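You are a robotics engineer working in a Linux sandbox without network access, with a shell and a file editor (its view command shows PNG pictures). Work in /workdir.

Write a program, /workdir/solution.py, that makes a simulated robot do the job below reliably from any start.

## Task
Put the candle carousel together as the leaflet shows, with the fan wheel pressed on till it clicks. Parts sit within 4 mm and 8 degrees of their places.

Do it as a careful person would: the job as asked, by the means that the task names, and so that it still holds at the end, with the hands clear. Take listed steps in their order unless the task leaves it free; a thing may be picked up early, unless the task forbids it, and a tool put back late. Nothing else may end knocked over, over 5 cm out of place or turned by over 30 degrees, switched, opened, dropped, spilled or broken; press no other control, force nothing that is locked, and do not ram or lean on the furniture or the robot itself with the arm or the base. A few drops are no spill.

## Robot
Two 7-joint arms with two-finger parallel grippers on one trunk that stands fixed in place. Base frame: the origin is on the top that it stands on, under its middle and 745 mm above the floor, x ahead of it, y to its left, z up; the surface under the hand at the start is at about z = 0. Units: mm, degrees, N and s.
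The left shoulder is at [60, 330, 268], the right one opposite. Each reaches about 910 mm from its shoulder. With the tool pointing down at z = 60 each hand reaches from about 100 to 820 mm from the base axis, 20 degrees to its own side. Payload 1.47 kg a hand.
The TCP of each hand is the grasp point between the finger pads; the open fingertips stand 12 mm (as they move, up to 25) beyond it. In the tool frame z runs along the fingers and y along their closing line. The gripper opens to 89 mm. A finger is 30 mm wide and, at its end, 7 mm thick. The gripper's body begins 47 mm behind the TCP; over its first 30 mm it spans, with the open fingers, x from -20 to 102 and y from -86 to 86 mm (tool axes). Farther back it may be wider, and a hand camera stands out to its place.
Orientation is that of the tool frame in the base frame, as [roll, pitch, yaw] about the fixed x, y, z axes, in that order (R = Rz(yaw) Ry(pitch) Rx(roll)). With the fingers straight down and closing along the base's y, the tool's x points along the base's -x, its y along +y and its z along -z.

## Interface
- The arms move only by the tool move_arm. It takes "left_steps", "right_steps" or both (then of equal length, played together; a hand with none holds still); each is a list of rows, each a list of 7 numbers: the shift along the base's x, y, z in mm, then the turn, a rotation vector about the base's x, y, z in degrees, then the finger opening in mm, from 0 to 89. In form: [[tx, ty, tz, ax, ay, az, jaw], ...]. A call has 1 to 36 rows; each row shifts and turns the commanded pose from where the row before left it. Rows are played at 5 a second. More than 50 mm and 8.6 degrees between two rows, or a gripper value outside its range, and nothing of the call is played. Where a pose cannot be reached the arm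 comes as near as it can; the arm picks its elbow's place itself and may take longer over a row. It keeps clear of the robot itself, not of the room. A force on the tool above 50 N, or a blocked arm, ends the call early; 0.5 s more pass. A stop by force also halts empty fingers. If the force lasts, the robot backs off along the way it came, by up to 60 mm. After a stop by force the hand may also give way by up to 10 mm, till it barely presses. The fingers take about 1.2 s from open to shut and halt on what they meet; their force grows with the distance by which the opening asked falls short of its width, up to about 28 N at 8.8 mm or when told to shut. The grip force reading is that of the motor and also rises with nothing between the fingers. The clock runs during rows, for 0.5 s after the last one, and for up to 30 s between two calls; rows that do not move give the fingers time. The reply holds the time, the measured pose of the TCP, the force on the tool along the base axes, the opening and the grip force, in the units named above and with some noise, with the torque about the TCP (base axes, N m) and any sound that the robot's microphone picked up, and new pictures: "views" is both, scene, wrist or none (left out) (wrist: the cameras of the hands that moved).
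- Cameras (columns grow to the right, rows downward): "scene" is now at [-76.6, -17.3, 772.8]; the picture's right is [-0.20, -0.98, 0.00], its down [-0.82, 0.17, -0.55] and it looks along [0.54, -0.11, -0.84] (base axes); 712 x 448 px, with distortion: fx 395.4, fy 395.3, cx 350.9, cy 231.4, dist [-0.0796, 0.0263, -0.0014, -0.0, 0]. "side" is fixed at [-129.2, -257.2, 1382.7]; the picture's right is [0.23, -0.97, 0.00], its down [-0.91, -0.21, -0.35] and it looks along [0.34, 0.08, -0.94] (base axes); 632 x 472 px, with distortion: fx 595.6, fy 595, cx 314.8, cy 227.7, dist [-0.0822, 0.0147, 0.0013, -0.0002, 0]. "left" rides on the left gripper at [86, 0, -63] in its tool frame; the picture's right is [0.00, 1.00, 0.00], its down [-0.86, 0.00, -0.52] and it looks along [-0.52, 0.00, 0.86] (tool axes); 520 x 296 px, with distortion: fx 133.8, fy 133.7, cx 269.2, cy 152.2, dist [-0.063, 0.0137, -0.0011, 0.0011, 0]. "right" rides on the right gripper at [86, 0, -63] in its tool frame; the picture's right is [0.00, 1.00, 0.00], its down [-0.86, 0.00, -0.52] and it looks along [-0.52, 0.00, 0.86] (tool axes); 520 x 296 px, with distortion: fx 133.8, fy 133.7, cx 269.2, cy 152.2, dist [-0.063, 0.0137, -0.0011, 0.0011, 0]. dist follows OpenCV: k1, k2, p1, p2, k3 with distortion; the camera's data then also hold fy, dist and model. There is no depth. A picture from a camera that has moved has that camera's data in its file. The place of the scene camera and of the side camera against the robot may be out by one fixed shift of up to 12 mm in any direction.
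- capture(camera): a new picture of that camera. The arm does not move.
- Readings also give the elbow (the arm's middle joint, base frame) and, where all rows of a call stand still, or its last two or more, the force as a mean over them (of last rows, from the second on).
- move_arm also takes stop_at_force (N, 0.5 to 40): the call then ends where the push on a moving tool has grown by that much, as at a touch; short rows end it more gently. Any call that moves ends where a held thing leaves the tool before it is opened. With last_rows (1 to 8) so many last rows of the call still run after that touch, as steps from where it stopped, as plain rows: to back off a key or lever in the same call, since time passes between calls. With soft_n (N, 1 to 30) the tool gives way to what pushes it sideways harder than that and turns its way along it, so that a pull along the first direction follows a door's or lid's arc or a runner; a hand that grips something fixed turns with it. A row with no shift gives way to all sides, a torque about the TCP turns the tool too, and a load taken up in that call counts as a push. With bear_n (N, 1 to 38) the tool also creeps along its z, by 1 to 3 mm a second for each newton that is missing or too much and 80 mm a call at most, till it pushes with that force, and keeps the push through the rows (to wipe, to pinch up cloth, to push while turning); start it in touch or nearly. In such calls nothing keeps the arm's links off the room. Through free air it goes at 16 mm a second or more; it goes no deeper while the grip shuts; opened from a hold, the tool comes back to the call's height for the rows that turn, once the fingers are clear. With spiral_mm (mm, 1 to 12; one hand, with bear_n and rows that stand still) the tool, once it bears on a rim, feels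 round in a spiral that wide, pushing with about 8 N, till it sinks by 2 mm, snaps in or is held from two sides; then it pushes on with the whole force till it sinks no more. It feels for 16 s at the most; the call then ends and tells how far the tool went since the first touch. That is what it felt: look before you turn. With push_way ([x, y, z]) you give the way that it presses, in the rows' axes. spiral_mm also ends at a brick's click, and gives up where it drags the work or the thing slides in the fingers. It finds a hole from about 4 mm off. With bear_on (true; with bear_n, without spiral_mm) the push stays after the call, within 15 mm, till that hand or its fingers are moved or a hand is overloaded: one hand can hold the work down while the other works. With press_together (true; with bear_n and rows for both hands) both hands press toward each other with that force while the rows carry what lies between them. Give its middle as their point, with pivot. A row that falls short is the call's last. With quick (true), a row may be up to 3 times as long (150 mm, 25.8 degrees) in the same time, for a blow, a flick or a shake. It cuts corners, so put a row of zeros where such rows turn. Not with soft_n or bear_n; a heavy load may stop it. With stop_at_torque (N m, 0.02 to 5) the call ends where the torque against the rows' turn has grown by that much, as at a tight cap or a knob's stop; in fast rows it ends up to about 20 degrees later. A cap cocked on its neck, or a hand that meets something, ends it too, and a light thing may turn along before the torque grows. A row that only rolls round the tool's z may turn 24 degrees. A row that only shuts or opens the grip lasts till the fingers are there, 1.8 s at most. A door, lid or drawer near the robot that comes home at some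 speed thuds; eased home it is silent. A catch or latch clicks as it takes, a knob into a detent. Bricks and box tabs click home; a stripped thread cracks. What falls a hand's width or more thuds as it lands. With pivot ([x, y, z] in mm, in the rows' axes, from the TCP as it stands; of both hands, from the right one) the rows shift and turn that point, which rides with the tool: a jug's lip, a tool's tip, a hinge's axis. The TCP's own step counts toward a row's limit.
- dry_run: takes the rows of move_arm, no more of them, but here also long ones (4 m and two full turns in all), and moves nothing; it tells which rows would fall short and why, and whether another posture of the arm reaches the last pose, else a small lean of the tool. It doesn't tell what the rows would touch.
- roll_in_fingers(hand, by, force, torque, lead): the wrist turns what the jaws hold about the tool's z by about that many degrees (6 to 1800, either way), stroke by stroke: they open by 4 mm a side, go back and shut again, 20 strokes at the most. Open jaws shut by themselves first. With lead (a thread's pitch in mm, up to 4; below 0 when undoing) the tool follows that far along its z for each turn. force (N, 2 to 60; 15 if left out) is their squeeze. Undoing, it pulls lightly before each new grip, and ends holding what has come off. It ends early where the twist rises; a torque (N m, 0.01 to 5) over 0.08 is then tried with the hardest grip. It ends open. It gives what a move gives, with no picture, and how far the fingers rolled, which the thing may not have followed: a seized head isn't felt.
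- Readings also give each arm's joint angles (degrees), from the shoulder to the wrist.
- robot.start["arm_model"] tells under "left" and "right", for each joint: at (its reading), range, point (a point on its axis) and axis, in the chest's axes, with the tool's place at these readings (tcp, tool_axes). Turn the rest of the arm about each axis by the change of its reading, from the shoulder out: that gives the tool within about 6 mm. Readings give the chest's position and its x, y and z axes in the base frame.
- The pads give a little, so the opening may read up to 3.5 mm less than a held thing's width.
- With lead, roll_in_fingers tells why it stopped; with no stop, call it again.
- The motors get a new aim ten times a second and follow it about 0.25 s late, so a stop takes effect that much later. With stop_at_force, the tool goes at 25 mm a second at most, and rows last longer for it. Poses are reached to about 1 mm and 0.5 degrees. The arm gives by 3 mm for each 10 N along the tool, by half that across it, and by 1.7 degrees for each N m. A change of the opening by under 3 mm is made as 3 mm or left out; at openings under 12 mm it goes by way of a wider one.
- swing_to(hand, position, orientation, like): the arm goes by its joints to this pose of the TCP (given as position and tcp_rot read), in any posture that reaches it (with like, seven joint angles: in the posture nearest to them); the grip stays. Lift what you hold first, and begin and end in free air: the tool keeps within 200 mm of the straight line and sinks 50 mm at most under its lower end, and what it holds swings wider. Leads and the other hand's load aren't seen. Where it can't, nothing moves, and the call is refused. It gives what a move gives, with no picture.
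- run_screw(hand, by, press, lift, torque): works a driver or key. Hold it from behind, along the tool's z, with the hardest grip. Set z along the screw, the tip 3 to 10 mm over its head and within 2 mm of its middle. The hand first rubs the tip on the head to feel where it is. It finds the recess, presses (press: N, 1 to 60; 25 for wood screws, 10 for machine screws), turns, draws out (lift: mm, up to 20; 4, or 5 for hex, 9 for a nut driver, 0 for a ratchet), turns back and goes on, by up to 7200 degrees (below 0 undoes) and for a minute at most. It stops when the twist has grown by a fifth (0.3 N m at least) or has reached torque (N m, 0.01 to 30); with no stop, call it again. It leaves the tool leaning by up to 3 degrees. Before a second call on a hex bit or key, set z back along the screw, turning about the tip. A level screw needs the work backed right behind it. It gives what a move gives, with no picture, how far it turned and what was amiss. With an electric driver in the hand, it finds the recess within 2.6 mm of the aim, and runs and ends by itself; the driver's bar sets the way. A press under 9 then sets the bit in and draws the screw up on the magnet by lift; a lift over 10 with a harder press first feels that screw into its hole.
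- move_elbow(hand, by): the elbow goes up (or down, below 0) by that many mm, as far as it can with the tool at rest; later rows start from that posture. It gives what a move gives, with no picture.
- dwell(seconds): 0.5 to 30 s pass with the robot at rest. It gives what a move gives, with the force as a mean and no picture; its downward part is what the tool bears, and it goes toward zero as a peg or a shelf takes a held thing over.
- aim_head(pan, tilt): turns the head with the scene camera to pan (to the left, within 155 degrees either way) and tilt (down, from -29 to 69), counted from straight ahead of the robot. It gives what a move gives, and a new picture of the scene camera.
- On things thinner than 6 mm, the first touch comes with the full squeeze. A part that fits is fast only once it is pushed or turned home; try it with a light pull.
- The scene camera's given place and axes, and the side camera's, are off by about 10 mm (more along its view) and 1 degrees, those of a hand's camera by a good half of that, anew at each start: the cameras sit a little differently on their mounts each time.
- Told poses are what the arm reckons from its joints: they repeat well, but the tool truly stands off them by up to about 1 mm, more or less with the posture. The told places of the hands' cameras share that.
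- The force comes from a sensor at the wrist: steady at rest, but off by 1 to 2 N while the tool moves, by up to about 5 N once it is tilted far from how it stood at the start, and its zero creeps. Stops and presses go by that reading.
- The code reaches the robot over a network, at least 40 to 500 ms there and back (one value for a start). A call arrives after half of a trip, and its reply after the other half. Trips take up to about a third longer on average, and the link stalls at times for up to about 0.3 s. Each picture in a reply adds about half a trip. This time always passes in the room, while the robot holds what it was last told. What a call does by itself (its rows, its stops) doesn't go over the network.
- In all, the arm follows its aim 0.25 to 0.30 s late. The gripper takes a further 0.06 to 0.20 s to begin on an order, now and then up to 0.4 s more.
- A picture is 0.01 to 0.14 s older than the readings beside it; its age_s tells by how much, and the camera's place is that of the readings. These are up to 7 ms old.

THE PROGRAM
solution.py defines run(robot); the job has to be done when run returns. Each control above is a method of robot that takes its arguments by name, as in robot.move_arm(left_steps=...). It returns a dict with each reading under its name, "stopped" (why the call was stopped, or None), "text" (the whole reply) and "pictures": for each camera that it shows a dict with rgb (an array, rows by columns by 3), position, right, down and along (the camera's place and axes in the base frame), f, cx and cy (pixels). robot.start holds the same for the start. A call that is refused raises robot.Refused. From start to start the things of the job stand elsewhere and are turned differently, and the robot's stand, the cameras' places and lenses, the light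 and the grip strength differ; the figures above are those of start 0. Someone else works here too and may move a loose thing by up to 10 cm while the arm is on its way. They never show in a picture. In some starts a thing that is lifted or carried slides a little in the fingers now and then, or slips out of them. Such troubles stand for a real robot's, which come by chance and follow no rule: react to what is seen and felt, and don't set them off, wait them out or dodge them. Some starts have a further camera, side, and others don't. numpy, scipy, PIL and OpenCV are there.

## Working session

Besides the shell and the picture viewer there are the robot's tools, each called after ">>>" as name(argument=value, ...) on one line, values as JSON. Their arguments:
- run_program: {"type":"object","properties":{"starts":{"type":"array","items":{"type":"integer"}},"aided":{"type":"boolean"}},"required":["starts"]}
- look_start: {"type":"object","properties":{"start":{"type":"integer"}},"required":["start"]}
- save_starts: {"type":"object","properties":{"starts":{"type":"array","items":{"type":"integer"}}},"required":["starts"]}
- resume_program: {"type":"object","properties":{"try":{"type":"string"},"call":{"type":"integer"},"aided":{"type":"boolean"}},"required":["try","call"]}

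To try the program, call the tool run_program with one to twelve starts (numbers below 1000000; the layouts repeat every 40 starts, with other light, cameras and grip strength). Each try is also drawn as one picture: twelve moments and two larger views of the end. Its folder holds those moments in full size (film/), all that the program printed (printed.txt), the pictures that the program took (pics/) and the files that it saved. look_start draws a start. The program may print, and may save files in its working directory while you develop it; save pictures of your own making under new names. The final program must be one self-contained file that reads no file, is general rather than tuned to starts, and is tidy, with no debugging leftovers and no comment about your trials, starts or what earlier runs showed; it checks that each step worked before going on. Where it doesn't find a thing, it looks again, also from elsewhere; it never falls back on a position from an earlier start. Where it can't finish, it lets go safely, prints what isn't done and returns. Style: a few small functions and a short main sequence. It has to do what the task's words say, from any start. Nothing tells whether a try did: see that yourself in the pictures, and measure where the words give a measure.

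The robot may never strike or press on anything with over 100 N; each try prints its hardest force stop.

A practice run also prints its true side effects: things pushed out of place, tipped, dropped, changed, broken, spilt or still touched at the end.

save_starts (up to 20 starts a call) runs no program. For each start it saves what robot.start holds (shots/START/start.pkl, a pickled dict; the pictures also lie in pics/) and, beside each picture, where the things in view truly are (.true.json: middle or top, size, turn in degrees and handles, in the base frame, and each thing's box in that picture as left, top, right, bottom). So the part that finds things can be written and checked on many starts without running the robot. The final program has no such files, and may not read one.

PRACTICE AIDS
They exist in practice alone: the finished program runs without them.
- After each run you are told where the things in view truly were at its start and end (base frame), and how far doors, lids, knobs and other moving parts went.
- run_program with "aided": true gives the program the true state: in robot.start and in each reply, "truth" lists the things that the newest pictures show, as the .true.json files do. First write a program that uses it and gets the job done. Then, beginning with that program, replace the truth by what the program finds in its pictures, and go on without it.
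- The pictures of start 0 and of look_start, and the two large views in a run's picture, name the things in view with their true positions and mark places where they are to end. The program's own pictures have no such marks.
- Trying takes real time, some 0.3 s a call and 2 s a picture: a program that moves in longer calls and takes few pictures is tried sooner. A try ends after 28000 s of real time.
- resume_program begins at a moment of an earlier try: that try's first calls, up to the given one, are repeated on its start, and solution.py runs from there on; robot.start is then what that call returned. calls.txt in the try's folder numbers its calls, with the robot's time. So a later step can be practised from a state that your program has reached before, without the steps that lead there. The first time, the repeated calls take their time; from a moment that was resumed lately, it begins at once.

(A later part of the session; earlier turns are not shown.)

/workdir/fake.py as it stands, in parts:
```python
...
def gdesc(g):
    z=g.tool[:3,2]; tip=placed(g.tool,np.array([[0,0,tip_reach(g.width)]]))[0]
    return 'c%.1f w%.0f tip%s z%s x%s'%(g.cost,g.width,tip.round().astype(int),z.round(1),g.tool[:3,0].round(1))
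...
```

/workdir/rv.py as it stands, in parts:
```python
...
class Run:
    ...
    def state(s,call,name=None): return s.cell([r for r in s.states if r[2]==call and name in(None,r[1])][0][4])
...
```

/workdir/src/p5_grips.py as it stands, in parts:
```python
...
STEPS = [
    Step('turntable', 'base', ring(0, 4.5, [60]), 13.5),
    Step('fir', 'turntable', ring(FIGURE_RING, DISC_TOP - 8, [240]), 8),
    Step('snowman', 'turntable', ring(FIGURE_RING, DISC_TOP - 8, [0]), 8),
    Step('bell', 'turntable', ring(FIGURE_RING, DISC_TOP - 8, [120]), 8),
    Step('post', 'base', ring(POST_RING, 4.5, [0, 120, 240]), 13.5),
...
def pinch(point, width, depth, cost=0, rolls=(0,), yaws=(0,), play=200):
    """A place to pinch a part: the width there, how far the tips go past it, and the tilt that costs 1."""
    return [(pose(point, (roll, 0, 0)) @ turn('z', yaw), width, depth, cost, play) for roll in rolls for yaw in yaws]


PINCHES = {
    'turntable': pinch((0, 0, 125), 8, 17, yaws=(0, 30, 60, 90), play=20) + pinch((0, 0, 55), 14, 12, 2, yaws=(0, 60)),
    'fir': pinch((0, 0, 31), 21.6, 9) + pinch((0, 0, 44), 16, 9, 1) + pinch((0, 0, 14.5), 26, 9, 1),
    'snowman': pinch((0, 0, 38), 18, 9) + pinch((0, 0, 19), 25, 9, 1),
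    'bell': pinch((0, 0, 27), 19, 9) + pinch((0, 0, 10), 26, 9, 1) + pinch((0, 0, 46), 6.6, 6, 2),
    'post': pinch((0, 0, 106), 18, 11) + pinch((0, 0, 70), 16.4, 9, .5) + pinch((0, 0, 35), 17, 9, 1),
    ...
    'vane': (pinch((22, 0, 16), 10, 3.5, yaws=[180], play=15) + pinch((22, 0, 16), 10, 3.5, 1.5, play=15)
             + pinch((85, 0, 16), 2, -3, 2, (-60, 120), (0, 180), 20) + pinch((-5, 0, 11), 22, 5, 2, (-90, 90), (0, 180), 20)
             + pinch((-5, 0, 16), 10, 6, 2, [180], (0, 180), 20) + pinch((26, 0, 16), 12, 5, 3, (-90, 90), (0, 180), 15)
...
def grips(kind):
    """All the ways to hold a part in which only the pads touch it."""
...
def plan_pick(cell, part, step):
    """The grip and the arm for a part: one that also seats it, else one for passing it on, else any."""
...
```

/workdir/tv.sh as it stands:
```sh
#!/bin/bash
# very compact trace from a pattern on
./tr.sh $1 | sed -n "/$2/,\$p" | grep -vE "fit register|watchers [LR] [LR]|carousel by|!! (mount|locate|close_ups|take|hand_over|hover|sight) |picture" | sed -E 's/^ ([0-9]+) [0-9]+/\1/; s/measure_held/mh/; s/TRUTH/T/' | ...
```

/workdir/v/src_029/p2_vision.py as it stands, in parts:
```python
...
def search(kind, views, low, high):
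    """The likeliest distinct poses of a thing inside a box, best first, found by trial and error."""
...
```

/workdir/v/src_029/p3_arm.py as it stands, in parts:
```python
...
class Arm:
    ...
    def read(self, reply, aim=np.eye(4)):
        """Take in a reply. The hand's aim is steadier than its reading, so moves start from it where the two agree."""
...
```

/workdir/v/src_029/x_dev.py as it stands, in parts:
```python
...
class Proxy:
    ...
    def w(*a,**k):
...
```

>>> run_program(starts=[5,10,14,15,17,18,19,20,21,22], aided=true)

```text
start 5: the program ran to its end; ended at 2036 s after 990 calls; force stops 0; side effects: none; picture: runs/029_start5/film.png
truly, at the start (base frame, mm): carousel base middle [318.0, -107.0, 9.0], turned -93.0 degrees; red turntable middle [189.0, 111.0, 77.0], turned -1.0 degrees; wooden fir middle [352.0, 296.0, 31.0], turned 152.0 degrees; wooden snowman middle [546.0, 249.0, 11.0], turned -58.0 degrees; wooden bell middle [401.0, 282.0, 25.0], turned -44.0 degrees; turned post middle [450.0, 175.0, 71.0], turned -90.0 degrees; red candle middle [318.0, 55.0, 41.0], turned -90.0 degrees; turned post middle [420.0, 230.0, 71.0], turned -90.0 degrees; red candle middle [318.0, 115.0, 41.0], turned -90.0 degrees; turned post middle [385.0, 175.0, 71.0], turned -90.0 degrees; red candle middle [318.0, 175.0, 41.0], turned -90.0 degrees; green crown piece middle [297.0, -303.0, 31.0], turned -30.0 degrees; fan vane middle [250.0, -452.0, 29.0], turned 90.0 degrees; fan vane middle [172.0, -451.0, 9.0], turned 76.0 degrees; fan vane middle [333.0, -474.0, 30.0], turned -74.0 degrees; fan vane middle [228.0, -569.0, 9.0], turned -47.0 degrees
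truly, at the end (base frame, mm): carousel base middle [318.0, -107.0, 9.0], turned -93.0 degrees; red turntable middle [318.0, -107.0, 84.0], turned 27.0 degrees; wooden fir middle [332.0, -135.0, 56.0], turned 35.0 degrees; wooden snowman middle [335.0, -81.0, 53.0], turned 159.0 degrees; wooden bell middle [287.0, -105.0, 49.0], turned 96.0 degrees; turned post middle [382.0, -111.0, 68.0], turned -94.0 degrees; red candle middle [363.0, -37.0, 41.0], turned -87.0 degrees; turned post middle [283.0, -161.0, 68.0], turned 143.0 degrees; red candle middle [356.0, -182.0, 41.0], turned -102.0 degrees; turned post middle [289.0, -50.0, 68.0], turned 26.0 degrees; red candle middle [234.0, -103.0, 41.0], turned 129.0 degrees; green crown piece middle [332.0, -109.0, 123.0], turned -93.0 degrees; fan vane middle [261.0, -70.0, 181.0], turned 147.0 degrees; fan vane middle [322.0, -39.0, 181.0], turned 87.0 degrees; fan vane middle [314.0, -175.0, 181.0], turned -93.0 degrees; fan vane middle [379.0, -77.0, 181.0], turned 27.0 degrees
Trouble: the fingers missed the crown: they stood at 38 mm
Trouble: the fingers missed the vane: they stood at 0 mm
Trouble: the fingers missed the vane: they stood at 13 mm
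Trouble: the fingers missed the vane: they stood at 0 mm
Trouble: the fingers missed the vane: they stood at 14 mm
Trouble: the fingers missed the vane: they stood at 0 mm
Trouble: the fingers missed the vane: they stood at 14 mm
Trouble: the fingers missed the vane: they stood at 14 mm
Trouble: the fingers missed the vane: they stood at 0 mm
Trouble: the fingers missed the vane: they stood at 0 mm
Trouble: the other hand cannot take the vane
The carousel is complete.
calls 990 pics 195 real 1434 cpu 185 built 19

start 10: the program ran to its end; ended at 1674 s after 823 calls; force stops 0; side effects: none; picture: runs/029_start10/film.png
truly, at the start (base frame, mm): carousel base middle [345.0, -60.0, 9.0], turned -90.0 degrees; red turntable middle [470.0, 130.0, 87.0], turned -90.0 degrees; wooden fir middle [212.0, -64.0, 31.0], turned -88.0 degrees; wooden snowman middle [258.0, 267.0, 28.0], turned -46.0 degrees; wooden bell middle [394.0, 351.0, 25.0], turned 22.0 degrees; turned post middle [500.0, 225.0, 71.0], turned -90.0 degrees; red candle middle [368.0, 105.0, 41.0], turned -90.0 degrees; turned post middle [470.0, 280.0, 71.0], turned -90.0 degrees; red candle middle [368.0, 165.0, 41.0], turned -90.0 degrees; turned post middle [435.0, 225.0, 71.0], turned -90.0 degrees; red candle middle [368.0, 225.0, 41.0], turned -90.0 degrees; green crown piece middle [347.0, -253.0, 31.0], turned -30.0 degrees; fan vane middle [300.0, -402.0, 29.0], turned 90.0 degrees; fan vane middle [344.0, -402.0, 29.0], turned 90.0 degrees; fan vane middle [258.0, -493.0, 9.0], turned 165.0 degrees; fan vane middle [434.0, -429.0, 17.0], turned -8.0 degrees
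truly, at the end (base frame, mm): carousel base middle [345.0, -60.0, 9.0], turned -90.0 degrees; red turntable middle [345.0, -60.0, 84.0], turned -90.0 degrees; wooden fir middle [361.0, -86.0, 56.0], turned -51.0 degrees; wooden snowman middle [361.0, -34.0, 53.0], turned 16.0 degrees; wooden bell middle [315.0, -60.0, 49.0], turned -175.0 degrees; turned post middle [313.0, -5.0, 68.0], turned 9.0 degrees; red candle middle [262.0, -60.0, 41.0], turned 160.0 degrees; turned post middle [313.0, -116.0, 68.0], turned -140.0 degrees; red candle middle [387.0, 12.0, 41.0], turned -92.0 degrees; turned post middle [409.0, -60.0, 68.0], turned -153.0 degrees; red candle middle [387.0, -132.0, 41.0], turned -127.0 degrees; green crown piece middle [339.0, -48.0, 123.0], turned 30.0 degrees; fan vane middle [346.0, -128.0, 181.0], turned -89.0 degrees; fan vane middle [287.0, -95.0, 181.0], turned -148.0 degrees; fan vane middle [345.0, 8.0, 181.0], turned 90.0 degrees; fan vane middle [403.0, -25.0, 181.0], turned 31.0 degrees
Trouble: the fingers missed the vane: they stood at 13 mm
Trouble: there is no room to grip the vane
The carousel is complete.
calls 823 pics 167 real 1240 cpu 132 built 19

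start 14: the program ran to its end; ended at 1652 s after 859 calls; force stops 0; side effects: none; picture: runs/029_start14/film.png
truly, at the start (base frame, mm): carousel base middle [329.0, -60.0, 9.0], turned -179.0 degrees; red turntable middle [470.0, 130.0, 87.0], turned -90.0 degrees; wooden fir middle [149.0, 111.0, 11.0], turned 70.0 degrees; wooden snowman middle [493.0, 328.0, 28.0], turned 104.0 degrees; wooden bell middle [233.0, 164.0, 10.0], turned -93.0 degrees; turned post middle [500.0, 225.0, 71.0], turned -90.0 degrees; red candle middle [368.0, 105.0, 41.0], turned -90.0 degrees; turned post middle [470.0, 280.0, 71.0], turned -90.0 degrees; red candle middle [368.0, 165.0, 41.0], turned -90.0 degrees; turned post middle [435.0, 225.0, 71.0], turned -90.0 degrees; red candle middle [368.0, 225.0, 41.0], turned -90.0 degrees; green crown piece middle [347.0, -253.0, 31.0], turned -30.0 degrees; fan vane middle [333.0, -493.0, 9.0], turned 178.0 degrees; fan vane middle [211.0, -420.0, 9.0], turned 81.0 degrees; fan vane middle [388.0, -402.0, 29.0], turned 90.0 degrees; fan vane middle [432.0, -402.0, 29.0], turned 90.0 degrees
truly, at the end (base frame, mm): carousel base middle [329.0, -60.0, 9.0], turned -179.0 degrees; red turntable middle [329.0, -60.0, 84.0], turned -61.0 degrees; wooden fir middle [355.0, -75.0, 56.0], turned -149.0 degrees; wooden snowman middle [329.0, -29.0, 53.0], turned 110.0 degrees; wooden bell middle [302.0, -75.0, 49.0], turned 135.0 degrees; turned post middle [273.0, -29.0, 68.0], turned 117.0 degrees; red candle middle [402.0, -100.0, 41.0], turned -86.0 degrees; turned post middle [384.0, -27.0, 68.0], turned -52.0 degrees; red candle middle [327.0, 24.0, 41.0], turned -60.0 degrees; turned post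 middle [330.0, -124.0, 68.0], turned -161.0 degrees; red candle middle [257.0, -103.0, 41.0], turned 149.0 degrees; green crown piece middle [316.0, -53.0, 123.0], turned 61.0 degrees; fan vane middle [363.0, -1.0, 181.0], turned 60.0 degrees; fan vane middle [295.0, -1.0, 181.0], turned 120.0 degrees; fan vane middle [363.0, -118.0, 181.0], turned -60.0 degrees; fan vane middle [295.0, -118.0, 181.0], turned -120.0 degrees
Trouble: the finial slipped out
Trouble: the other hand cannot take the finial
The carousel is complete.
calls 859 pics 176 real 1320 cpu 188 built 19

start 15: the program ran to its end; ended at 1641 s after 874 calls; force stops 0; side effects: none; picture: runs/029_start15/film.png
truly, at the start (base frame, mm): carousel base middle [343.0, -57.0, 9.0], turned -89.0 degrees; red turntable middle [467.0, 123.0, 87.0], turned -90.0 degrees; wooden fir middle [494.0, -87.0, 31.0], turned 128.0 degrees; wooden snowman middle [238.0, 250.0, 28.0], turned -90.0 degrees; wooden bell middle [229.0, 121.0, 10.0], turned 76.0 degrees; turned post middle [497.0, 218.0, 71.0], turned -90.0 degrees; red candle middle [365.0, 97.0, 41.0], turned -90.0 degrees; turned post middle [467.0, 273.0, 71.0], turned -90.0 degrees; red candle middle [365.0, 157.0, 41.0], turned -90.0 degrees; turned post middle [432.0, 217.0, 71.0], turned -90.0 degrees; red candle middle [365.0, 217.0, 41.0], turned -90.0 degrees; green crown piece middle [347.0, -253.0, 31.0], turned -30.0 degrees; fan vane middle [433.0, -529.0, 9.0], turned -91.0 degrees; fan vane middle [635.0, -386.0, 9.0], turned -14.0 degrees; fan vane middle [345.0, -431.0, 30.0], turned -121.0 degrees; fan vane middle [203.0, -441.0, 9.0], turned -178.0 degrees
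truly, at the end (base frame, mm): carousel base middle [343.0, -57.0, 9.0], turned -89.0 degrees; red turntable middle [344.0, -57.0, 84.0], turned -87.0 degrees; wooden fir middle [360.0, -83.0, 56.0], turned -155.0 degrees; wooden snowman middle [358.0, -30.0, 53.0], turned -37.0 degrees; wooden bell middle [313.0, -58.0, 49.0], turned -59.0 degrees; turned post middle [408.0, -56.0, 68.0], turned -88.0 degrees; red candle middle [386.0, -129.0, 41.0], turned -96.0 degrees; turned post middle [311.0, -2.0, 68.0], turned -33.0 degrees; red candle middle [384.0, 16.0, 41.0], turned -94.0 degrees; turned post middle [312.0, -112.0, 68.0], turned 144.0 degrees; red candle middle [260.0, -58.0, 41.0], turned 149.0 degrees; green crown piece middle [337.0, -45.0, 123.0], turned 31.0 degrees; fan vane middle [285.0, -23.0, 181.0], turned 150.0 degrees; fan vane middle [403.0, -91.0, 181.0], turned -30.0 degrees; fan vane middle [344.0, -125.0, 181.0], turned -90.0 degrees; fan vane middle [344.0, 11.0, 181.0], turned 90.0 degrees
Trouble: the vane slipped out
Trouble: the vane is not where it was
The carousel is complete.
calls 874 pics 177 real 1246 cpu 151 built 19

start 17: the program ran to its end; ended at 2237 s after 1139 calls; force stops 0; side effects: none; picture: runs/029_start17/film.png
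truly, at the start (base frame, mm): carousel base middle [307.0, -60.0, 9.0], turned -83.0 degrees; red turntable middle [470.0, 130.0, 87.0], turned -90.0 degrees; wooden fir middle [473.0, 357.0, 31.0], turned 53.0 degrees; wooden snowman middle [350.0, 355.0, 28.0], turned -76.0 degrees; wooden bell middle [512.0, 38.0, 25.0], turned 129.0 degrees; turned post middle [500.0, 225.0, 71.0], turned -90.0 degrees; red candle middle [368.0, 105.0, 41.0], turned -90.0 degrees; turned post middle [470.0, 280.0, 71.0], turned -90.0 degrees; red candle middle [368.0, 165.0, 41.0], turned -90.0 degrees; turned post middle [435.0, 225.0, 71.0], turned -90.0 degrees; red candle middle [368.0, 225.0, 41.0], turned -90.0 degrees; green crown piece middle [347.0, -253.0, 31.0], turned -30.0 degrees; fan vane middle [277.0, -389.0, 12.0], turned 177.0 degrees; fan vane middle [435.0, -508.0, 9.0], turned 147.0 degrees; fan vane middle [207.0, -485.0, 11.0], turned 165.0 degrees; fan vane middle [596.0, -442.0, 9.0], turned 51.0 degrees
truly, at the end (base frame, mm): carousel base middle [307.0, -59.0, 9.0], turned -83.0 degrees; red turntable middle [307.0, -59.0, 84.0], turned -82.0 degrees; wooden fir middle [326.0, -84.0, 56.0], turned -6.0 degrees; wooden snowman middle [319.0, -31.0, 53.0], turned -39.0 degrees; wooden bell middle [276.0, -64.0, 49.0], turned 93.0 degrees; turned post middle [282.0, -119.0, 68.0], turned -133.0 degrees; red candle middle [339.0, 17.0, 41.0], turned -84.0 degrees; turned post middle [370.0, -51.0, 68.0], turned -135.0 degrees; red candle middle [224.0, -70.0, 41.0], turned 142.0 degrees; turned post middle [268.0, -9.0, 68.0], turned 132.0 degrees; red candle middle [357.0, -126.0, 41.0], turned -96.0 degrees; green crown piece middle [298.0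, -48.0, 123.0], turned 37.0 degrees; fan vane middle [299.0, 8.0, 181.0], turned 97.0 degrees; fan vane middle [245.0, -33.0, 181.0], turned 157.0 degrees; fan vane middle [369.0, -86.0, 181.0], turned -23.0 degrees; fan vane middle [361.0, -19.0, 181.0], turned 37.0 degrees
Trouble: the fingers missed the vane: they stood at 13 mm
Trouble: the fingers missed the vane: they stood at 0 mm
Trouble: the fingers missed the vane: they stood at 0 mm
Trouble: the fingers missed the vane: they stood at 0 mm
Trouble: the fingers missed the vane: they stood at 13 mm
Trouble: the fingers missed the vane: they stood at 13 mm
Trouble: the fingers missed the vane: they stood at 0 mm
Trouble: the fingers missed the vane: they stood at 0 mm
Trouble: the other hand cannot take the finial
Trouble: no free way for the right hand
The carousel is complete.
calls 1139 pics 213 real 1624 cpu 234 built 19

start 18: the program ran to its end; ended at 1600 s after 794 calls; force stops 0; side effects: none; picture: runs/029_start18/film.png
truly, at the start (base frame, mm): carousel base middle [286.0, -53.0, 9.0], turned -85.0 degrees; red turntable middle [478.0, -15.0, 80.0], turned 2.0 degrees; wooden fir middle [582.0, 217.0, 31.0], turned -141.0 degrees; wooden snowman middle [262.0, 329.0, 28.0], turned 62.0 degrees; wooden bell middle [366.0, 352.0, 10.0], turned -48.0 degrees; turned post middle [500.0, 225.0, 71.0], turned -90.0 degrees; red candle middle [368.0, 105.0, 41.0], turned -90.0 degrees; turned post middle [470.0, 280.0, 71.0], turned -90.0 degrees; red candle middle [368.0, 165.0, 41.0], turned -90.0 degrees; turned post middle [435.0, 225.0, 71.0], turned -90.0 degrees; red candle middle [368.0, 225.0, 41.0], turned -90.0 degrees; green crown piece middle [340.0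, -274.0, 31.0], turned -36.0 degrees; fan vane middle [278.0, -418.0, 29.0], turned 84.0 degrees; fan vane middle [322.0, -423.0, 29.0], turned 84.0 degrees; fan vane middle [203.0, -471.0, 6.0], turned -120.0 degrees; fan vane middle [410.0, -431.0, 29.0], turned 84.0 degrees
truly, at the end (base frame, mm): carousel base middle [286.0, -53.0, 9.0], turned -85.0 degrees; red turntable middle [286.0, -53.0, 84.0], turned 34.0 degrees; wooden fir middle [304.0, -79.0, 56.0], turned 91.0 degrees; wooden snowman middle [300.0, -26.0, 53.0], turned 86.0 degrees; wooden bell middle [256.0, -56.0, 49.0], turned 153.0 degrees; turned post middle [260.0, -111.0, 68.0], turned -147.0 degrees; red candle middle [321.0, 22.0, 41.0], turned -83.0 degrees; turned post middle [249.0, -1.0, 68.0], turned 120.0 degrees; red candle middle [203.0, -61.0, 41.0], turned 157.0 degrees; turned post middle [350.0, -48.0, 68.0], turned -139.0 degrees; red candle middle [334.0, -121.0, 41.0], turned -103.0 degrees; green crown piece middle [278.0, -42.0, 123.0], turned 35.0 degrees; fan vane middle [292.0, -121.0, 181.0], turned -85.0 degrees; fan vane middle [348.0, -82.0, 181.0], turned -25.0 degrees; fan vane middle [342.0, -14.0, 181.0], turned 35.0 degrees; fan vane middle [231.0, -93.0, 181.0], turned -145.0 degrees
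Trouble: there is no room to grip the vane
The carousel is complete.
calls 794 pics 166 real 1188 cpu 127 built 19

start 19: the program ran to its end; ended at 1847 s after 951 calls; force stops 0; side effects: none; picture: runs/029_start19/film.png
truly, at the start (base frame, mm): carousel base middle [345.0, -60.0, 9.0], turned -90.0 degrees; red turntable middle [612.0, 247.0, 80.0], turned 83.0 degrees; wooden fir middle [339.0, 328.0, 31.0], turned 115.0 degrees; wooden snowman middle [486.0, 361.0, 11.0], turned 174.0 degrees; wooden bell middle [211.0, 156.0, 25.0], turned -161.0 degrees; turned post middle [493.0, 209.0, 71.0], turned -93.0 degrees; red candle middle [354.0, 97.0, 41.0], turned -93.0 degrees; turned post middle [466.0, 265.0, 71.0], turned -93.0 degrees; red candle middle [357.0, 156.0, 41.0], turned -93.0 degrees; turned post middle [428.0, 213.0, 71.0], turned -93.0 degrees; red candle middle [361.0, 216.0, 41.0], turned -93.0 degrees; green crown piece middle [347.0, -253.0, 31.0], turned -30.0 degrees; fan vane middle [340.0, -501.0, 9.0], turned -176.0 degrees; fan vane middle [575.0, -498.0, 9.0], turned -10.0 degrees; fan vane middle [388.0, -402.0, 29.0], turned 90.0 degrees; fan vane middle [622.0, -321.0, 9.0], turned -12.0 degrees
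truly, at the end (base frame, mm): carousel base middle [345.0, -60.0, 9.0], turned -90.0 degrees; red turntable middle [345.0, -60.0, 84.0], turned 29.0 degrees; wooden fir middle [360.0, -87.0, 56.0], turned 47.0 degrees; wooden snowman middle [361.0, -34.0, 53.0], turned 74.0 degrees; wooden bell middle [314.0, -60.0, 49.0], turned 79.0 degrees; turned post middle [313.0, -116.0, 68.0], turned -142.0 degrees; red candle middle [386.0, 12.0, 41.0], turned -93.0 degrees; turned post middle [313.0, -5.0, 68.0], turned 12.0 degrees; red candle middle [262.0, -60.0, 41.0], turned 154.0 degrees; turned post middle [409.0, -60.0, 68.0], turned -137.0 degrees; red candle middle [386.0, -132.0, 41.0], turned -103.0 degrees; green crown piece middle [338.0, -48.0, 123.0], turned 30.0 degrees; fan vane middle [345.0, 8.0, 181.0], turned 90.0 degrees; fan vane middle [346.0, -128.0, 181.0], turned -90.0 degrees; fan vane middle [286.0, -94.0, 181.0], turned -150.0 degrees; fan vane middle [286.0, -27.0, 181.0], turned 150.0 degrees
Trouble: the other hand cannot take the vane
Trouble: the other hand cannot take the vane
Trouble: the fingers missed the vane: they stood at 0 mm
Trouble: no free way for the left hand
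The carousel is complete.
calls 951 pics 183 real 1398 cpu 166 built 19

start 20: the program ran to its end; ended at 1591 s after 764 calls; force stops 0; side effects: none; picture: runs/029_start20/film.png
truly, at the start (base frame, mm): carousel base middle [392.0, -59.0, 9.0], turned -85.0 degrees; red turntable middle [470.0, 130.0, 87.0], turned -90.0 degrees; wooden fir middle [231.0, 188.0, 31.0], turned 88.0 degrees; wooden snowman middle [488.0, 336.0, 28.0], turned -28.0 degrees; wooden bell middle [391.0, 329.0, 25.0], turned -152.0 degrees; turned post middle [500.0, 225.0, 71.0], turned -90.0 degrees; red candle middle [368.0, 105.0, 41.0], turned -90.0 degrees; turned post middle [470.0, 280.0, 71.0], turned -90.0 degrees; red candle middle [368.0, 165.0, 41.0], turned -90.0 degrees; turned post middle [435.0, 225.0, 71.0], turned -90.0 degrees; red candle middle [368.0, 225.0, 41.0], turned -90.0 degrees; green crown piece middle [347.0, -253.0, 31.0], turned -30.0 degrees; fan vane middle [221.0, -491.0, 9.0], turned -132.0 degrees; fan vane middle [344.0, -402.0, 29.0], turned 90.0 degrees; fan vane middle [620.0, -309.0, 9.0], turned -19.0 degrees; fan vane middle [432.0, -402.0, 29.0], turned 90.0 degrees
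truly, at the end (base frame, mm): carousel base middle [392.0, -59.0, 9.0], turned -85.0 degrees; red turntable middle [392.0, -59.0, 84.0], turned -85.0 degrees; wooden fir middle [410.0, -84.0, 56.0], turned 82.0 degrees; wooden snowman middle [405.0, -31.0, 53.0], turned 9.0 degrees; wooden bell middle [361.0, -62.0, 49.0], turned -10.0 degrees; turned post middle [365.0, -117.0, 68.0], turned -136.0 degrees; red candle middle [439.0, -127.0, 41.0], turned -85.0 degrees; turned post middle [355.0, -7.0, 68.0], turned 18.0 degrees; red candle middle [309.0, -66.0, 41.0], turned 147.0 degrees; turned post middle [456.0, -53.0, 68.0], turned -144.0 degrees; red candle middle [427.0, 17.0, 41.0], turned 24.0 degrees; green crown piece middle [384.0, -47.0, 123.0], turned 35.0 degrees; fan vane middle [447.0, -20.0, 181.0], turned 36.0 degrees; fan vane middle [399.0, -126.0, 181.0], turned -84.0 degrees; fan vane middle [454.0, -87.0, 181.0], turned -24.0 degrees; fan vane middle [337.0, -98.0, 181.0], turned -145.0 degrees
The carousel is complete.
calls 764 pics 160 real 1198 cpu 120 built 19

start 21: the program ran to its end; ended at 2047 s after 949 calls; force stops 0; side effects: none; picture: runs/029_start21/film.png
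truly, at the start (base frame, mm): carousel base middle [345.0, -60.0, 9.0], turned -90.0 degrees; red turntable middle [470.0, 130.0, 87.0], turned -90.0 degrees; wooden fir middle [487.0, 48.0, 31.0], turned 84.0 degrees; wooden snowman middle [271.0, 318.0, 28.0], turned 167.0 degrees; wooden bell middle [478.0, 330.0, 25.0], turned -133.0 degrees; turned post middle [500.0, 225.0, 71.0], turned -90.0 degrees; red candle middle [368.0, 105.0, 41.0], turned -90.0 degrees; turned post middle [470.0, 280.0, 71.0], turned -90.0 degrees; red candle middle [368.0, 165.0, 41.0], turned -90.0 degrees; turned post middle [435.0, 225.0, 71.0], turned -90.0 degrees; red candle middle [368.0, 225.0, 41.0], turned -90.0 degrees; green crown piece middle [299.0, -249.0, 31.0], turned -29.0 degrees; fan vane middle [206.0, -440.0, 11.0], turned 72.0 degrees; fan vane middle [300.0, -398.0, 29.0], turned 91.0 degrees; fan vane middle [344.0, -397.0, 29.0], turned 91.0 degrees; fan vane middle [440.0, -506.0, 9.0], turned -4.0 degrees
truly, at the end (base frame, mm): carousel base middle [345.0, -60.0, 9.0], turned -90.0 degrees; red turntable middle [345.0, -60.0, 84.0], turned -90.0 degrees; wooden fir middle [361.0, -87.0, 56.0], turned 122.0 degrees; wooden snowman middle [361.0, -34.0, 53.0], turned 174.0 degrees; wooden bell middle [315.0, -60.0, 49.0], turned -1.0 degrees; turned post middle [313.0, -116.0, 68.0], turned -132.0 degrees; red candle middle [262.0, -60.0, 41.0], turned 155.0 degrees; turned post middle [313.0, -5.0, 68.0], turned 3.0 degrees; red candle middle [387.0, 12.0, 41.0], turned -103.0 degrees; turned post middle [409.0, -60.0, 68.0], turned -150.0 degrees; red candle middle [387.0, -133.0, 41.0], turned -132.0 degrees; green crown piece middle [338.0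, -48.0, 123.0], turned 30.0 degrees; fan vane middle [404.0, -26.0, 181.0], turned 30.0 degrees; fan vane middle [286.0, -26.0, 181.0], turned 150.0 degrees; fan vane middle [287.0, -94.0, 181.0], turned -150.0 degrees; fan vane middle [345.0, 8.0, 181.0], turned 91.0 degrees
Trouble: the fingers missed the vane: they stood at 0 mm
Trouble: the other hand cannot take the vane
Trouble: the vane slipped out
Trouble: the fingers missed the vane: they stood at 0 mm
Trouble: the fingers missed the vane: they stood at 0 mm
Trouble: the fingers missed the vane: they stood at 0 mm
Trouble: the fingers missed the vane: they stood at 0 mm
The carousel is complete.
calls 949 pics 189 real 1469 cpu 177 built 19

start 22: the program ran to its end; ended at 1510 s after 802 calls; force stops 0; side effects: none; picture: runs/029_start22/film.png
truly, at the start (base frame, mm): carousel base middle [332.0, -64.0, 9.0], turned -91.0 degrees; red turntable middle [645.0, 263.0, 80.0], turned 115.0 degrees; wooden fir middle [473.0, 13.0, 31.0], turned 92.0 degrees; wooden snowman middle [358.0, 382.0, 28.0], turned -162.0 degrees; wooden bell middle [204.0, 99.0, 25.0], turned -104.0 degrees; turned post middle [500.0, 225.0, 71.0], turned -90.0 degrees; red candle middle [368.0, 105.0, 41.0], turned -90.0 degrees; turned post middle [470.0, 280.0, 71.0], turned -90.0 degrees; red candle middle [368.0, 165.0, 41.0], turned -90.0 degrees; turned post middle [435.0, 225.0, 71.0], turned -90.0 degrees; red candle middle [368.0, 225.0, 41.0], turned -90.0 degrees; green crown piece middle [347.0, -253.0, 31.0], turned -30.0 degrees; fan vane middle [199.0, -292.0, 9.0], turned 101.0 degrees; fan vane middle [574.0, -462.0, 9.0], turned -99.0 degrees; fan vane middle [447.0, -507.0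, 9.0], turned 151.0 degrees; fan vane middle [432.0, -402.0, 29.0], turned 90.0 degrees
truly, at the end (base frame, mm): carousel base middle [333.0, -64.0, 9.0], turned -91.0 degrees; red turntable middle [333.0, -64.0, 84.0], turned 32.0 degrees; wooden fir middle [349.0, -90.0, 56.0], turned 96.0 degrees; wooden snowman middle [347.0, -36.0, 53.0], turned -106.0 degrees; wooden bell middle [302.0, -65.0, 49.0], turned 154.0 degrees; turned post middle [299.0, -118.0, 68.0], turned -138.0 degrees; red candle middle [373.0, -137.0, 41.0], turned -113.0 degrees; turned post middle [302.0, -8.0, 68.0], turned -35.0 degrees; red candle middle [376.0, 7.0, 41.0], turned -97.0 degrees; turned post middle [396.0, -65.0, 68.0], turned -141.0 degrees; red candle middle [249.0, -62.0, 41.0], turned 141.0 degrees; green crown piece middle [347.0, -64.0, 123.0], turned -91.0 degrees; fan vane middle [391.0, -99.0, 181.0], turned -31.0 degrees; fan vane middle [334.0, 4.0, 181.0], turned 89.0 degrees; fan vane middle [274.0, -29.0, 181.0], turned 149.0 degrees; fan vane middle [332.0, -132.0, 181.0], turned -91.0 degrees
The carousel is complete.
calls 802 pics 167 real 1146 cpu 136 built 19
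```

View /workdir/runs/029_start18/film.png

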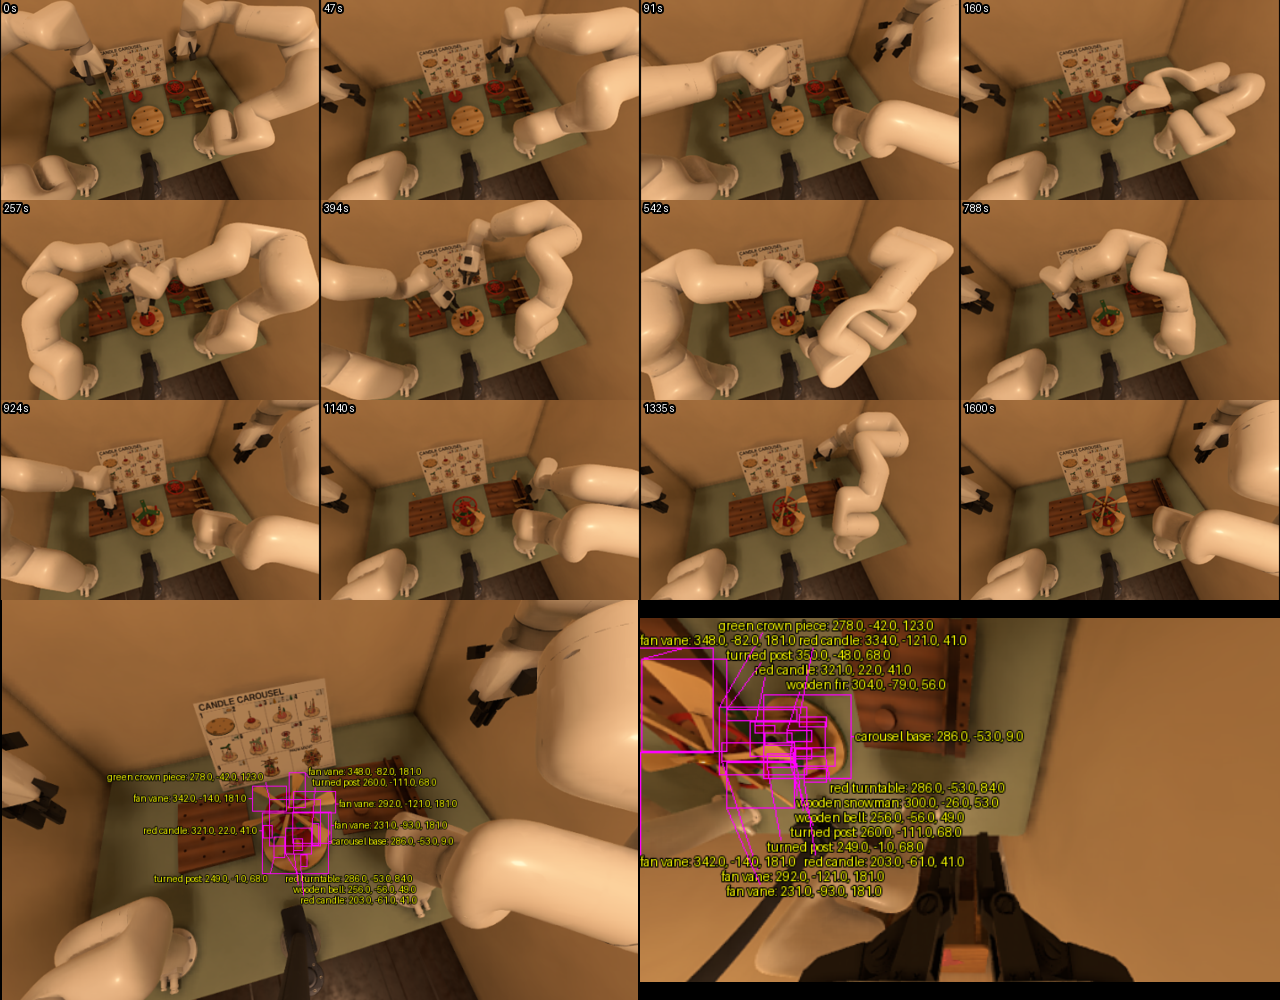

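```bash
cd /workdir; cat > gs.py <<'E'
# outcomes of takes from the table, by pinch
import glob,re,sys,collections
D=collections.defaultdict(list)
for f in sorted(sum((glob.glob(f'runs/{r}_start*/trace.txt') for r in sys.argv[1:]),[])):
    cur=None
    for l in open(f):
        m=re.search(r'plan_pick (\w+)\[(.*?)\] s\S+ \w+ -> cost (\S+) w(\d+) tip\[(.*?)\] z\[(.*?)\] lean (\d+)',l)
        if m: cur=m; call=l.split()[0]; continue
        if cur and (' hold ' in l or '!! take' in l):
            tip=[float(x) for x in cur[5].split()]; p=[float(x) for x in cur[2].split()]
            key=(cur[1],int(cur[4]),'end' if tip[0]<5 and cur[1]=='vane' else '')
            res='ok' if ' hold ' in l else re.sub(r'.*(stood at |is )','',l.strip())[:9]
            D[key].append((res,f.split('/')[1][1:].replace('start',''),call,round(p[3]),[round(x) for x in tip],cur[6],cur[7])); cur=None
for k,v in sorted(D.items()):
    bad=[x for x in v if x[0]!='ok']; print(k,len(v),'missed',len(bad))
    for x in bad[:int(len(sys.argv)<3)*20]: print('     ',*x)
E
python gs.py 029
```

```text
('bell', 19, '') 7 missed 0
('bell', 26, '') 3 missed 0
('candle', 14, '') 30 missed 0
('crown', 24, '') 11 missed 1
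      38 mm 29_5 316 0 [40, 0, -7]  0. -0. -1. 0
('finial', 16, '') 3 missed 1
      1085 1543 29_17 1083 -84 [-7, 0, 1] -1. -0. -0. 2
('finial', 17, '') 11 missed 0
('fir', 22, '') 10 missed 0
('post', 18, '') 30 missed 0
('snowman', 18, '') 8 missed 0
('snowman', 25, '') 2 missed 0
('turntable', 8, '') 10 missed 0
('vane', 2, '') 29 missed 0
('vane', 10, '') 28 missed 0
('vane', 12, '') 1 missed 0
('vane', 15, '') 2 missed 1
      0 mm 29_5 866 -76 [31, 1, 15]  0.   0.7 -0.7 20
('vane', 22, 'end') 30 missed 23
      13 mm 29_10 566 -77 [-10, 5, 11]  0.  1. -0. 3
      13 mm 29_17 723 -77 [-15, 2, 11]  0.  1. -0. 5
      0 mm 29_17 748 -78 [-10, 4, 11]  0.  1. -0. 4
      0 mm 29_17 831 -79 [-10, 5, 11]  0.  1. -0. 3
      0 mm 29_17 850 -76 [-10, 5, 11]  0.  1. -0. 4
      13 mm 29_17 869 -78 [-10, 3, 11]  0.2  1.  -0.  13
      13 mm 29_17 887 -78 [-10, 3, 11]  0.2  1.  -0.  13
      0 mm 29_17 905 -78 [-10, 1, 11]  0.  1. -0. 3
      0 mm 29_17 923 -76 [-15, 4, 11]  0.  1. -0. 4
      0 mm 29_19 724 -97 [-5, 1, 11]  0.  1. -0. 12
      0 mm 29_21 611 -77 [-10, 5, 11]  0.  1. -0. 3
      0 mm 29_21 675 -77 [-15, 4, 11]  0.  1. -0. 4
      0 mm 29_21 698 -77 [-10, 4, 11]  0.  1. -0. 4
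      0 mm 29_21 776 -73 [-10, 5, 11]  0.  1. -0. 5
      0 mm 29_21 855 -79 [-15, 4, 11]  0.  1. -0. 4
      0 mm 29_5 610 -76 [-10, 4, 11]  0.  1. -0. 5
      13 mm 29_5 733 -77 [-15, 4, 11]  0.  1. -0. 4
      0 mm 29_5 753 -77 [-10, 4, 11]  0.  1. -0. 4
      14 mm 29_5 772 -77 [-4, 4, 11]  0.2  1.  -0.  13
      0 mm 29_5 792 -78 [-15, 4, 11]  0.  1. -0. 4
('wheel', 60, '') 10 missed 0
```

```bash
cd /workdir && export OMP_NUM_THREADS=1 && cat > a20.py <<'E'
from rv import *
import glob,re
base=[p for p in PINCHES['vane'] if p[1]!=22]
VAR={'none':base,'root':base+pinch((52,0,16),13.5,5,2,(-90,90),(0,180),15)}
def job(a):
    var,name,call=a
    if PINCHES['vane'] is not VAR[var]: PINCHES['vane']=VAR[var]; grips.cache_clear()
    r=Run(name); c=r.state(call,'pick_up'); part=c.loose[-1]
    try: ch,arm=plan_pick(c,part,STEPS[8]); return '%.1f %s %s'%(ch.cost,arm.side[0],gdesc(ch.grip)[:30])
    except Trouble: return 'none'
if __name__=='__main__':
    from multiprocessing import Pool
    J=[]
    for f in sorted(glob.glob('runs/029_start*/trace.txt')):
        seen=set()
        for l in open(f):
            m=re.search(r'plan_pick vane\[(.*?)\].*-> cost (\S+) w22',l)
            if m:
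                p=np.array(m[1].split(),float); key=tuple((p[:2]/25).round())
                if key not in seen: seen.add(key); J.append((f.split('/')[1],int(l.split()[0]),p.round(),m[2]))
    R=[Pool(2).map(job,[(v,*j[:2]) for j in J]) for v in VAR]
    for j,*r in zip(J,*R): print(j[0][9:],j[1],j[2][[0,1,3,5]],j[3],'|',' | '.join(r))
E
time python a20.py
```

```text
10 566 [ 609. -399.  -77.  102.] 6.9 | 3.6 r c3.1 w12 tip[26  4 16] z[ 0.   | 5.6 r c2.2 w14 tip[57  5 16] z[ 0.  
17 723 [ 481. -523.  -77.  147.] 7.2 | 10.2 r c2.5 w2 tip[80 -2 15] z[0.2 0. | 6.3 r c2.4 w14 tip[57  4 16] z[ 0.  
17 748 [ 576. -487.  -78.   52.] 7.3 | 7.6 r c2.2 w2 tip[84 -3 15] z[0.2 0. | 6.5 r c2.2 w14 tip[57  5 16] z[ 0.  
17 831 [ 598. -496.  -79.   53.] 7.1 | 8.0 r c2.5 w2 tip[80 -2 15] z[0.2 0. | 6.9 r c3.6 w14 tip[61  5 16] z[-0.2 
17 850 [ 615. -505.  -76.   53.] 6.9 | 8.7 r c3.0 w2 tip[84 -2 15] z[0.3 0. | 8.3 r c3.6 w14 tip[61  5 16] z[-0.2 
17 869 [ 631. -513.  -78.   55.] 9.0 | 10.2 r c4.0 w2 tip[75  1 16] z[0.3 0. | 8.3 r c2.2 w14 tip[57  5 16] z[ 0.  
17 905 [ 642. -516.  -78.   59.] 11.2 | 4.1 r c3.1 w12 tip[26  4 16] z[ 0.   | 8.3 r c2.2 w14 tip[57  5 16] z[ 0.  
17 941 [ 680. -530.  -76.   62.] 10.8 | 6.3 r c3.6 w12 tip[27  4 16] z[ 0.2  | 6.3 r c3.6 w12 tip[27  4 16] z[ 0.2 
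19 724 [ 589. -366.  -97. -151.] 8.8 | 12.1 r c4.6 w2 tip[76 -7 12] z[-0.2   | 9.7 r c2.7 w14 tip[46  4 16] z[-0.2 
19 867 [ 612. -352.  -90. -149.] 8.0 | 8.7 r c3.0 w2 tip[75 -3 14] z[0.  0. | 6.8 r c2.2 w14 tip[57  5 16] z[ 0.  
21 611 [ 618. -408.  -77.   96.] 6.9 | 3.7 r c3.1 w12 tip[26  4 16] z[ 0.   | 5.6 r c2.2 w14 tip[57  5 16] z[ 0.  
21 631 [ 204. -489.  -91.   72.] 5.5 | 10.4 r c6.1 w12 tip[26  1 16] z[ 0.3  | 10.4 r c6.1 w12 tip[26  1 16] z[ 0.3 
21 698 [ 213.  103.  -77. -178.] 7.4 | 7.4 r c3.2 w2 tip[79 -1 15] z[0.3 0. | 5.7 r c2.2 w14 tip[57  5 16] z[ 0.  
21 776 [ 645. -398.  -73.  100.] 6.6 | 4.0 r c3.0 w12 tip[26  5 16] z[ 0.   | 6.5 r c3.1 w14 tip[62  4 16] z[ 0.  
21 806 [ 219.  119.  -76. -164.] 7.1 | 8.8 r c3.1 w2 tip[84 -3 14] z[0.3 0. | 7.9 r c2.2 w14 tip[57  5 16] z[ 0.  
21 874 [ 673. -393.  -77.  105.] 10.2 | 4.0 r c3.0 w12 tip[26  5 16] z[ 0.   | 7.5 r c2.2 w14 tip[57  5 16] z[ 0.  
22 534 [ 494. -519.  -74.  152.] 7.1 | 9.7 r c3.0 w2 tip[84 -2 15] z[0.3 0. | 5.8 r c2.2 w14 tip[57  5 16] z[ 0.  
22 597 [ 569. -413.  -77.  -98.] 7.4 | 7.8 r c3.0 w2 tip[86 -2 15] z[-0.3   | 6.7 r c2.2 w14 tip[57  5 16] z[ 0.  
5 610 [ 525. -542.  -76.   61.] 7.3 | 7.7 r c2.2 w2 tip[84 -3 15] z[0.2 0. | 5.3 r c2.4 w14 tip[57  4 16] z[ 0.  
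5 733 [ 554. -548.  -77.   70.] 7.6 | 9.6 r c3.1 w2 tip[84 -3 14] z[0.3 0. | 8.6 r c4.0 w14 tip[61  4 16] z[-0.2 
5 772 [ 582. -555.  -77.   70.] 9.5 | 4.3 r c3.1 w12 tip[26  4 16] z[ 0.   | 8.4 r c4.0 w14 tip[61  4 16] z[-0.2 
5 792 [ 588. -556.  -78.   73.] 9.8 | 4.3 r c3.1 w12 tip[26  4 16] z[ 0.   | 8.1 r c3.6 w14 tip[61  5 16] z[-0.2 
5 847 [ 614. -564.  -77.   70.] 13.4 | 4.4 r c3.4 w12 tip[31  4 16] z[ 0.   | 9.4 r c2.2 w14 tip[57  5 16] z[ 0.  
real	1m38.405s
user	3m7.106s
sys	0m4.489s
```

```bash
cd /workdir && python - <<'E'
s=open('src/p5_grips.py').read()
s=s.replace("pinch((-5, 0, 11), 22, 5, 2, (-90, 90), (0, 180), 20)","pinch((47, 0, 16), 13.5, 5, 2, (-90, 90), (0, 180), 15)")
open('src/p5_grips.py','w').write(s)
E
./tv.sh 029_start17 "mount finial" | head -60 | cut -c1-120; echo; ./tv.sh 029_start14 "mount finial" | head -50 | cut -c1-120
```

```text
1050 1460 mount finial
1059 1468 seen finial[426.5 344.2 0.4 -28. 29.2 -156. ] s-0.13
1059 1468 find finial vane-> finial[423. 304.4 7.4 -81.5 -64.5 -9.3] s0.66
1059 1468 seen finial[423. 304.4 7.4 -81.5 -64.5 -9.3] s0.66
1059 1485 plan -> cost 1.9 w17 tip[6.6 0. 30.8] z[1. 0. 0.2] lean 6 L
1064 1497 fit take [-0.6 0.2 0. 0. 0. 1.2] 0.46
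1067 1499 hold L w17.3 [0.2 0.6 0. 152.4 1.8 -27.2] 
1068 1501 hand_over L finial
1068 1503 put_down L
1075 1517 mount finial
1083 1526 seen finial[171.7 116.6 7.7 -76.2 62.3 69.5] s0.53
1083 1526 find finial vane-> finial[171.3 116.7 8.3 -83.9 69.7 59.7] s0.74
1083 1526 seen finial[171.3 116.7 8.3 -83.9 69.7 59.7] s0.74
1083 1537 plan -> cost 5.6 w16 tip[-6.7 0. 1. ] z[-1. 0. 0.] lean 2 R
1085 1543 !! travel no free way for the right hand
1085 1543 shove finial[171.3 116.7 8.3 -83.9 69.7 59.7] s0.74
1093 1551 mount finial
1101 1559 seen finial[171.3 144.1 11.3 111.8 68.3 67.3] s-0.54
1101 1559 find finial vane-> finial[183.8 122.1 6.6 84.8 36.3 -144.3] s0.77
1101 1559 seen finial[183.8 122.1 6.6 84.8 36.3 -144.3] s0.77
1101 1570 plan -> cost 7.5 w16 tip[-4. 0. 1.] z[-1. 0. 0.] lean 4 L
1106 1577 fit take [-0. 0.4 0. 0. 0. 0.9] 0.47
1109 1579 hold L w15.7 [-0.4 0.2 0. -126.3 0.9 0.5] 
1110 1582 hand_over L finial
1117 1594 hold L w15.7 [-1.2 0. 0.1 0. 0.5 0. ] 
mh-> 1117 1594 fit take [0.3 0.6 0. 0.7 1. 1.1] 0.37
1120 1598 hold R w17.3 [-0.2 0.9 -1.3 1.4 0.9 120.1] 
1130 1610 hold R w17.3 [0.6 0.2 1.1 0. 0.1 0. ] 
mh-> 1.34 1136 1621 seen finial[307.1 -59.2 170.2 0. 0. 50.4] s0.44
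1136 1621 SEATED

748 mount finial
757 seen finial[378.4 304.8 10.6 -94.3 22.5 -4.4] s0.59
757 plan -> cost 2.3 w17 tip[6.7 0. 32. ] z[1. 0. 0.] lean 4 L
762 fit take [0.2 0.7 0. 0. 0. 0. ] 0.45
765 hold L w17.3 [0.7 0.1 0. 67.5 0.1 0.2] 
766 hand_over L finial
766 put_down L
769 stopped: swing_to stopped (left hand): the held thing left the tool; the commanded pose is now the measured one
769 heard: thud
769 !! travel the finial slipped out
769 !! put_down the finial slipped out
769 mount finial
776 seen finial[130. 141.9 17.1 136. 70.4 126.3] s-1.30
776 find finial vane-> finial[273.4 152.4 8.4 -88.3 -47. 124.2] s0.66
776 seen finial[273.4 152.4 8.4 -88.3 -47. 124.2] s0.66
784 seen finial[273.3 152.2 7.3 -84.8 -43.7 120.6] s0.80
784 plan -> cost 3.0 w17 tip[-2.9 0. 43.7] z[-0.9 0. 0.3] lean 24 L
790 fit take [1. 0.4 0. 0. 0. 0.4] 0.45
793 hold L w17.7 [0.9 0.3 0.4 43.5 0. -15.6] 
794 hand_over L finial
794 put_down L
801 mount finial
813 seen finial[106.9 -106.6 8.4 39.3 -87.6 144.3] s0.73
813 plan -> cost 6.2 w16 tip[4.9 0. 0. ] z[1. 0. 0.2] lean 8 L
822 fit take [-0.3 -1. 0. 0. 0. 0.6] 0.50
825 hold L w16.0 [-0.4 1. 0. -175.8 0.5 31. ] 
826 hand_over L finial
836 hold L w16.0 [-0.1 0.3 0. 0. 0.3 0.1] 
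mh-> 836 fit take [-0.1 0. 0. 0.5 0.5 0.4] 0.43
839 hold R w17.7 [-0.2 0.1 0.2 0.8 0.3 0.4] 
850 hold R w17.7 [-0.2 0.6 0.4 0. 0.1 0. ] 
mh-> 0.71 856 seen finial[328.9 -58.7 169.4 0. 0. 46.3] s0.46
856 SEATED
```

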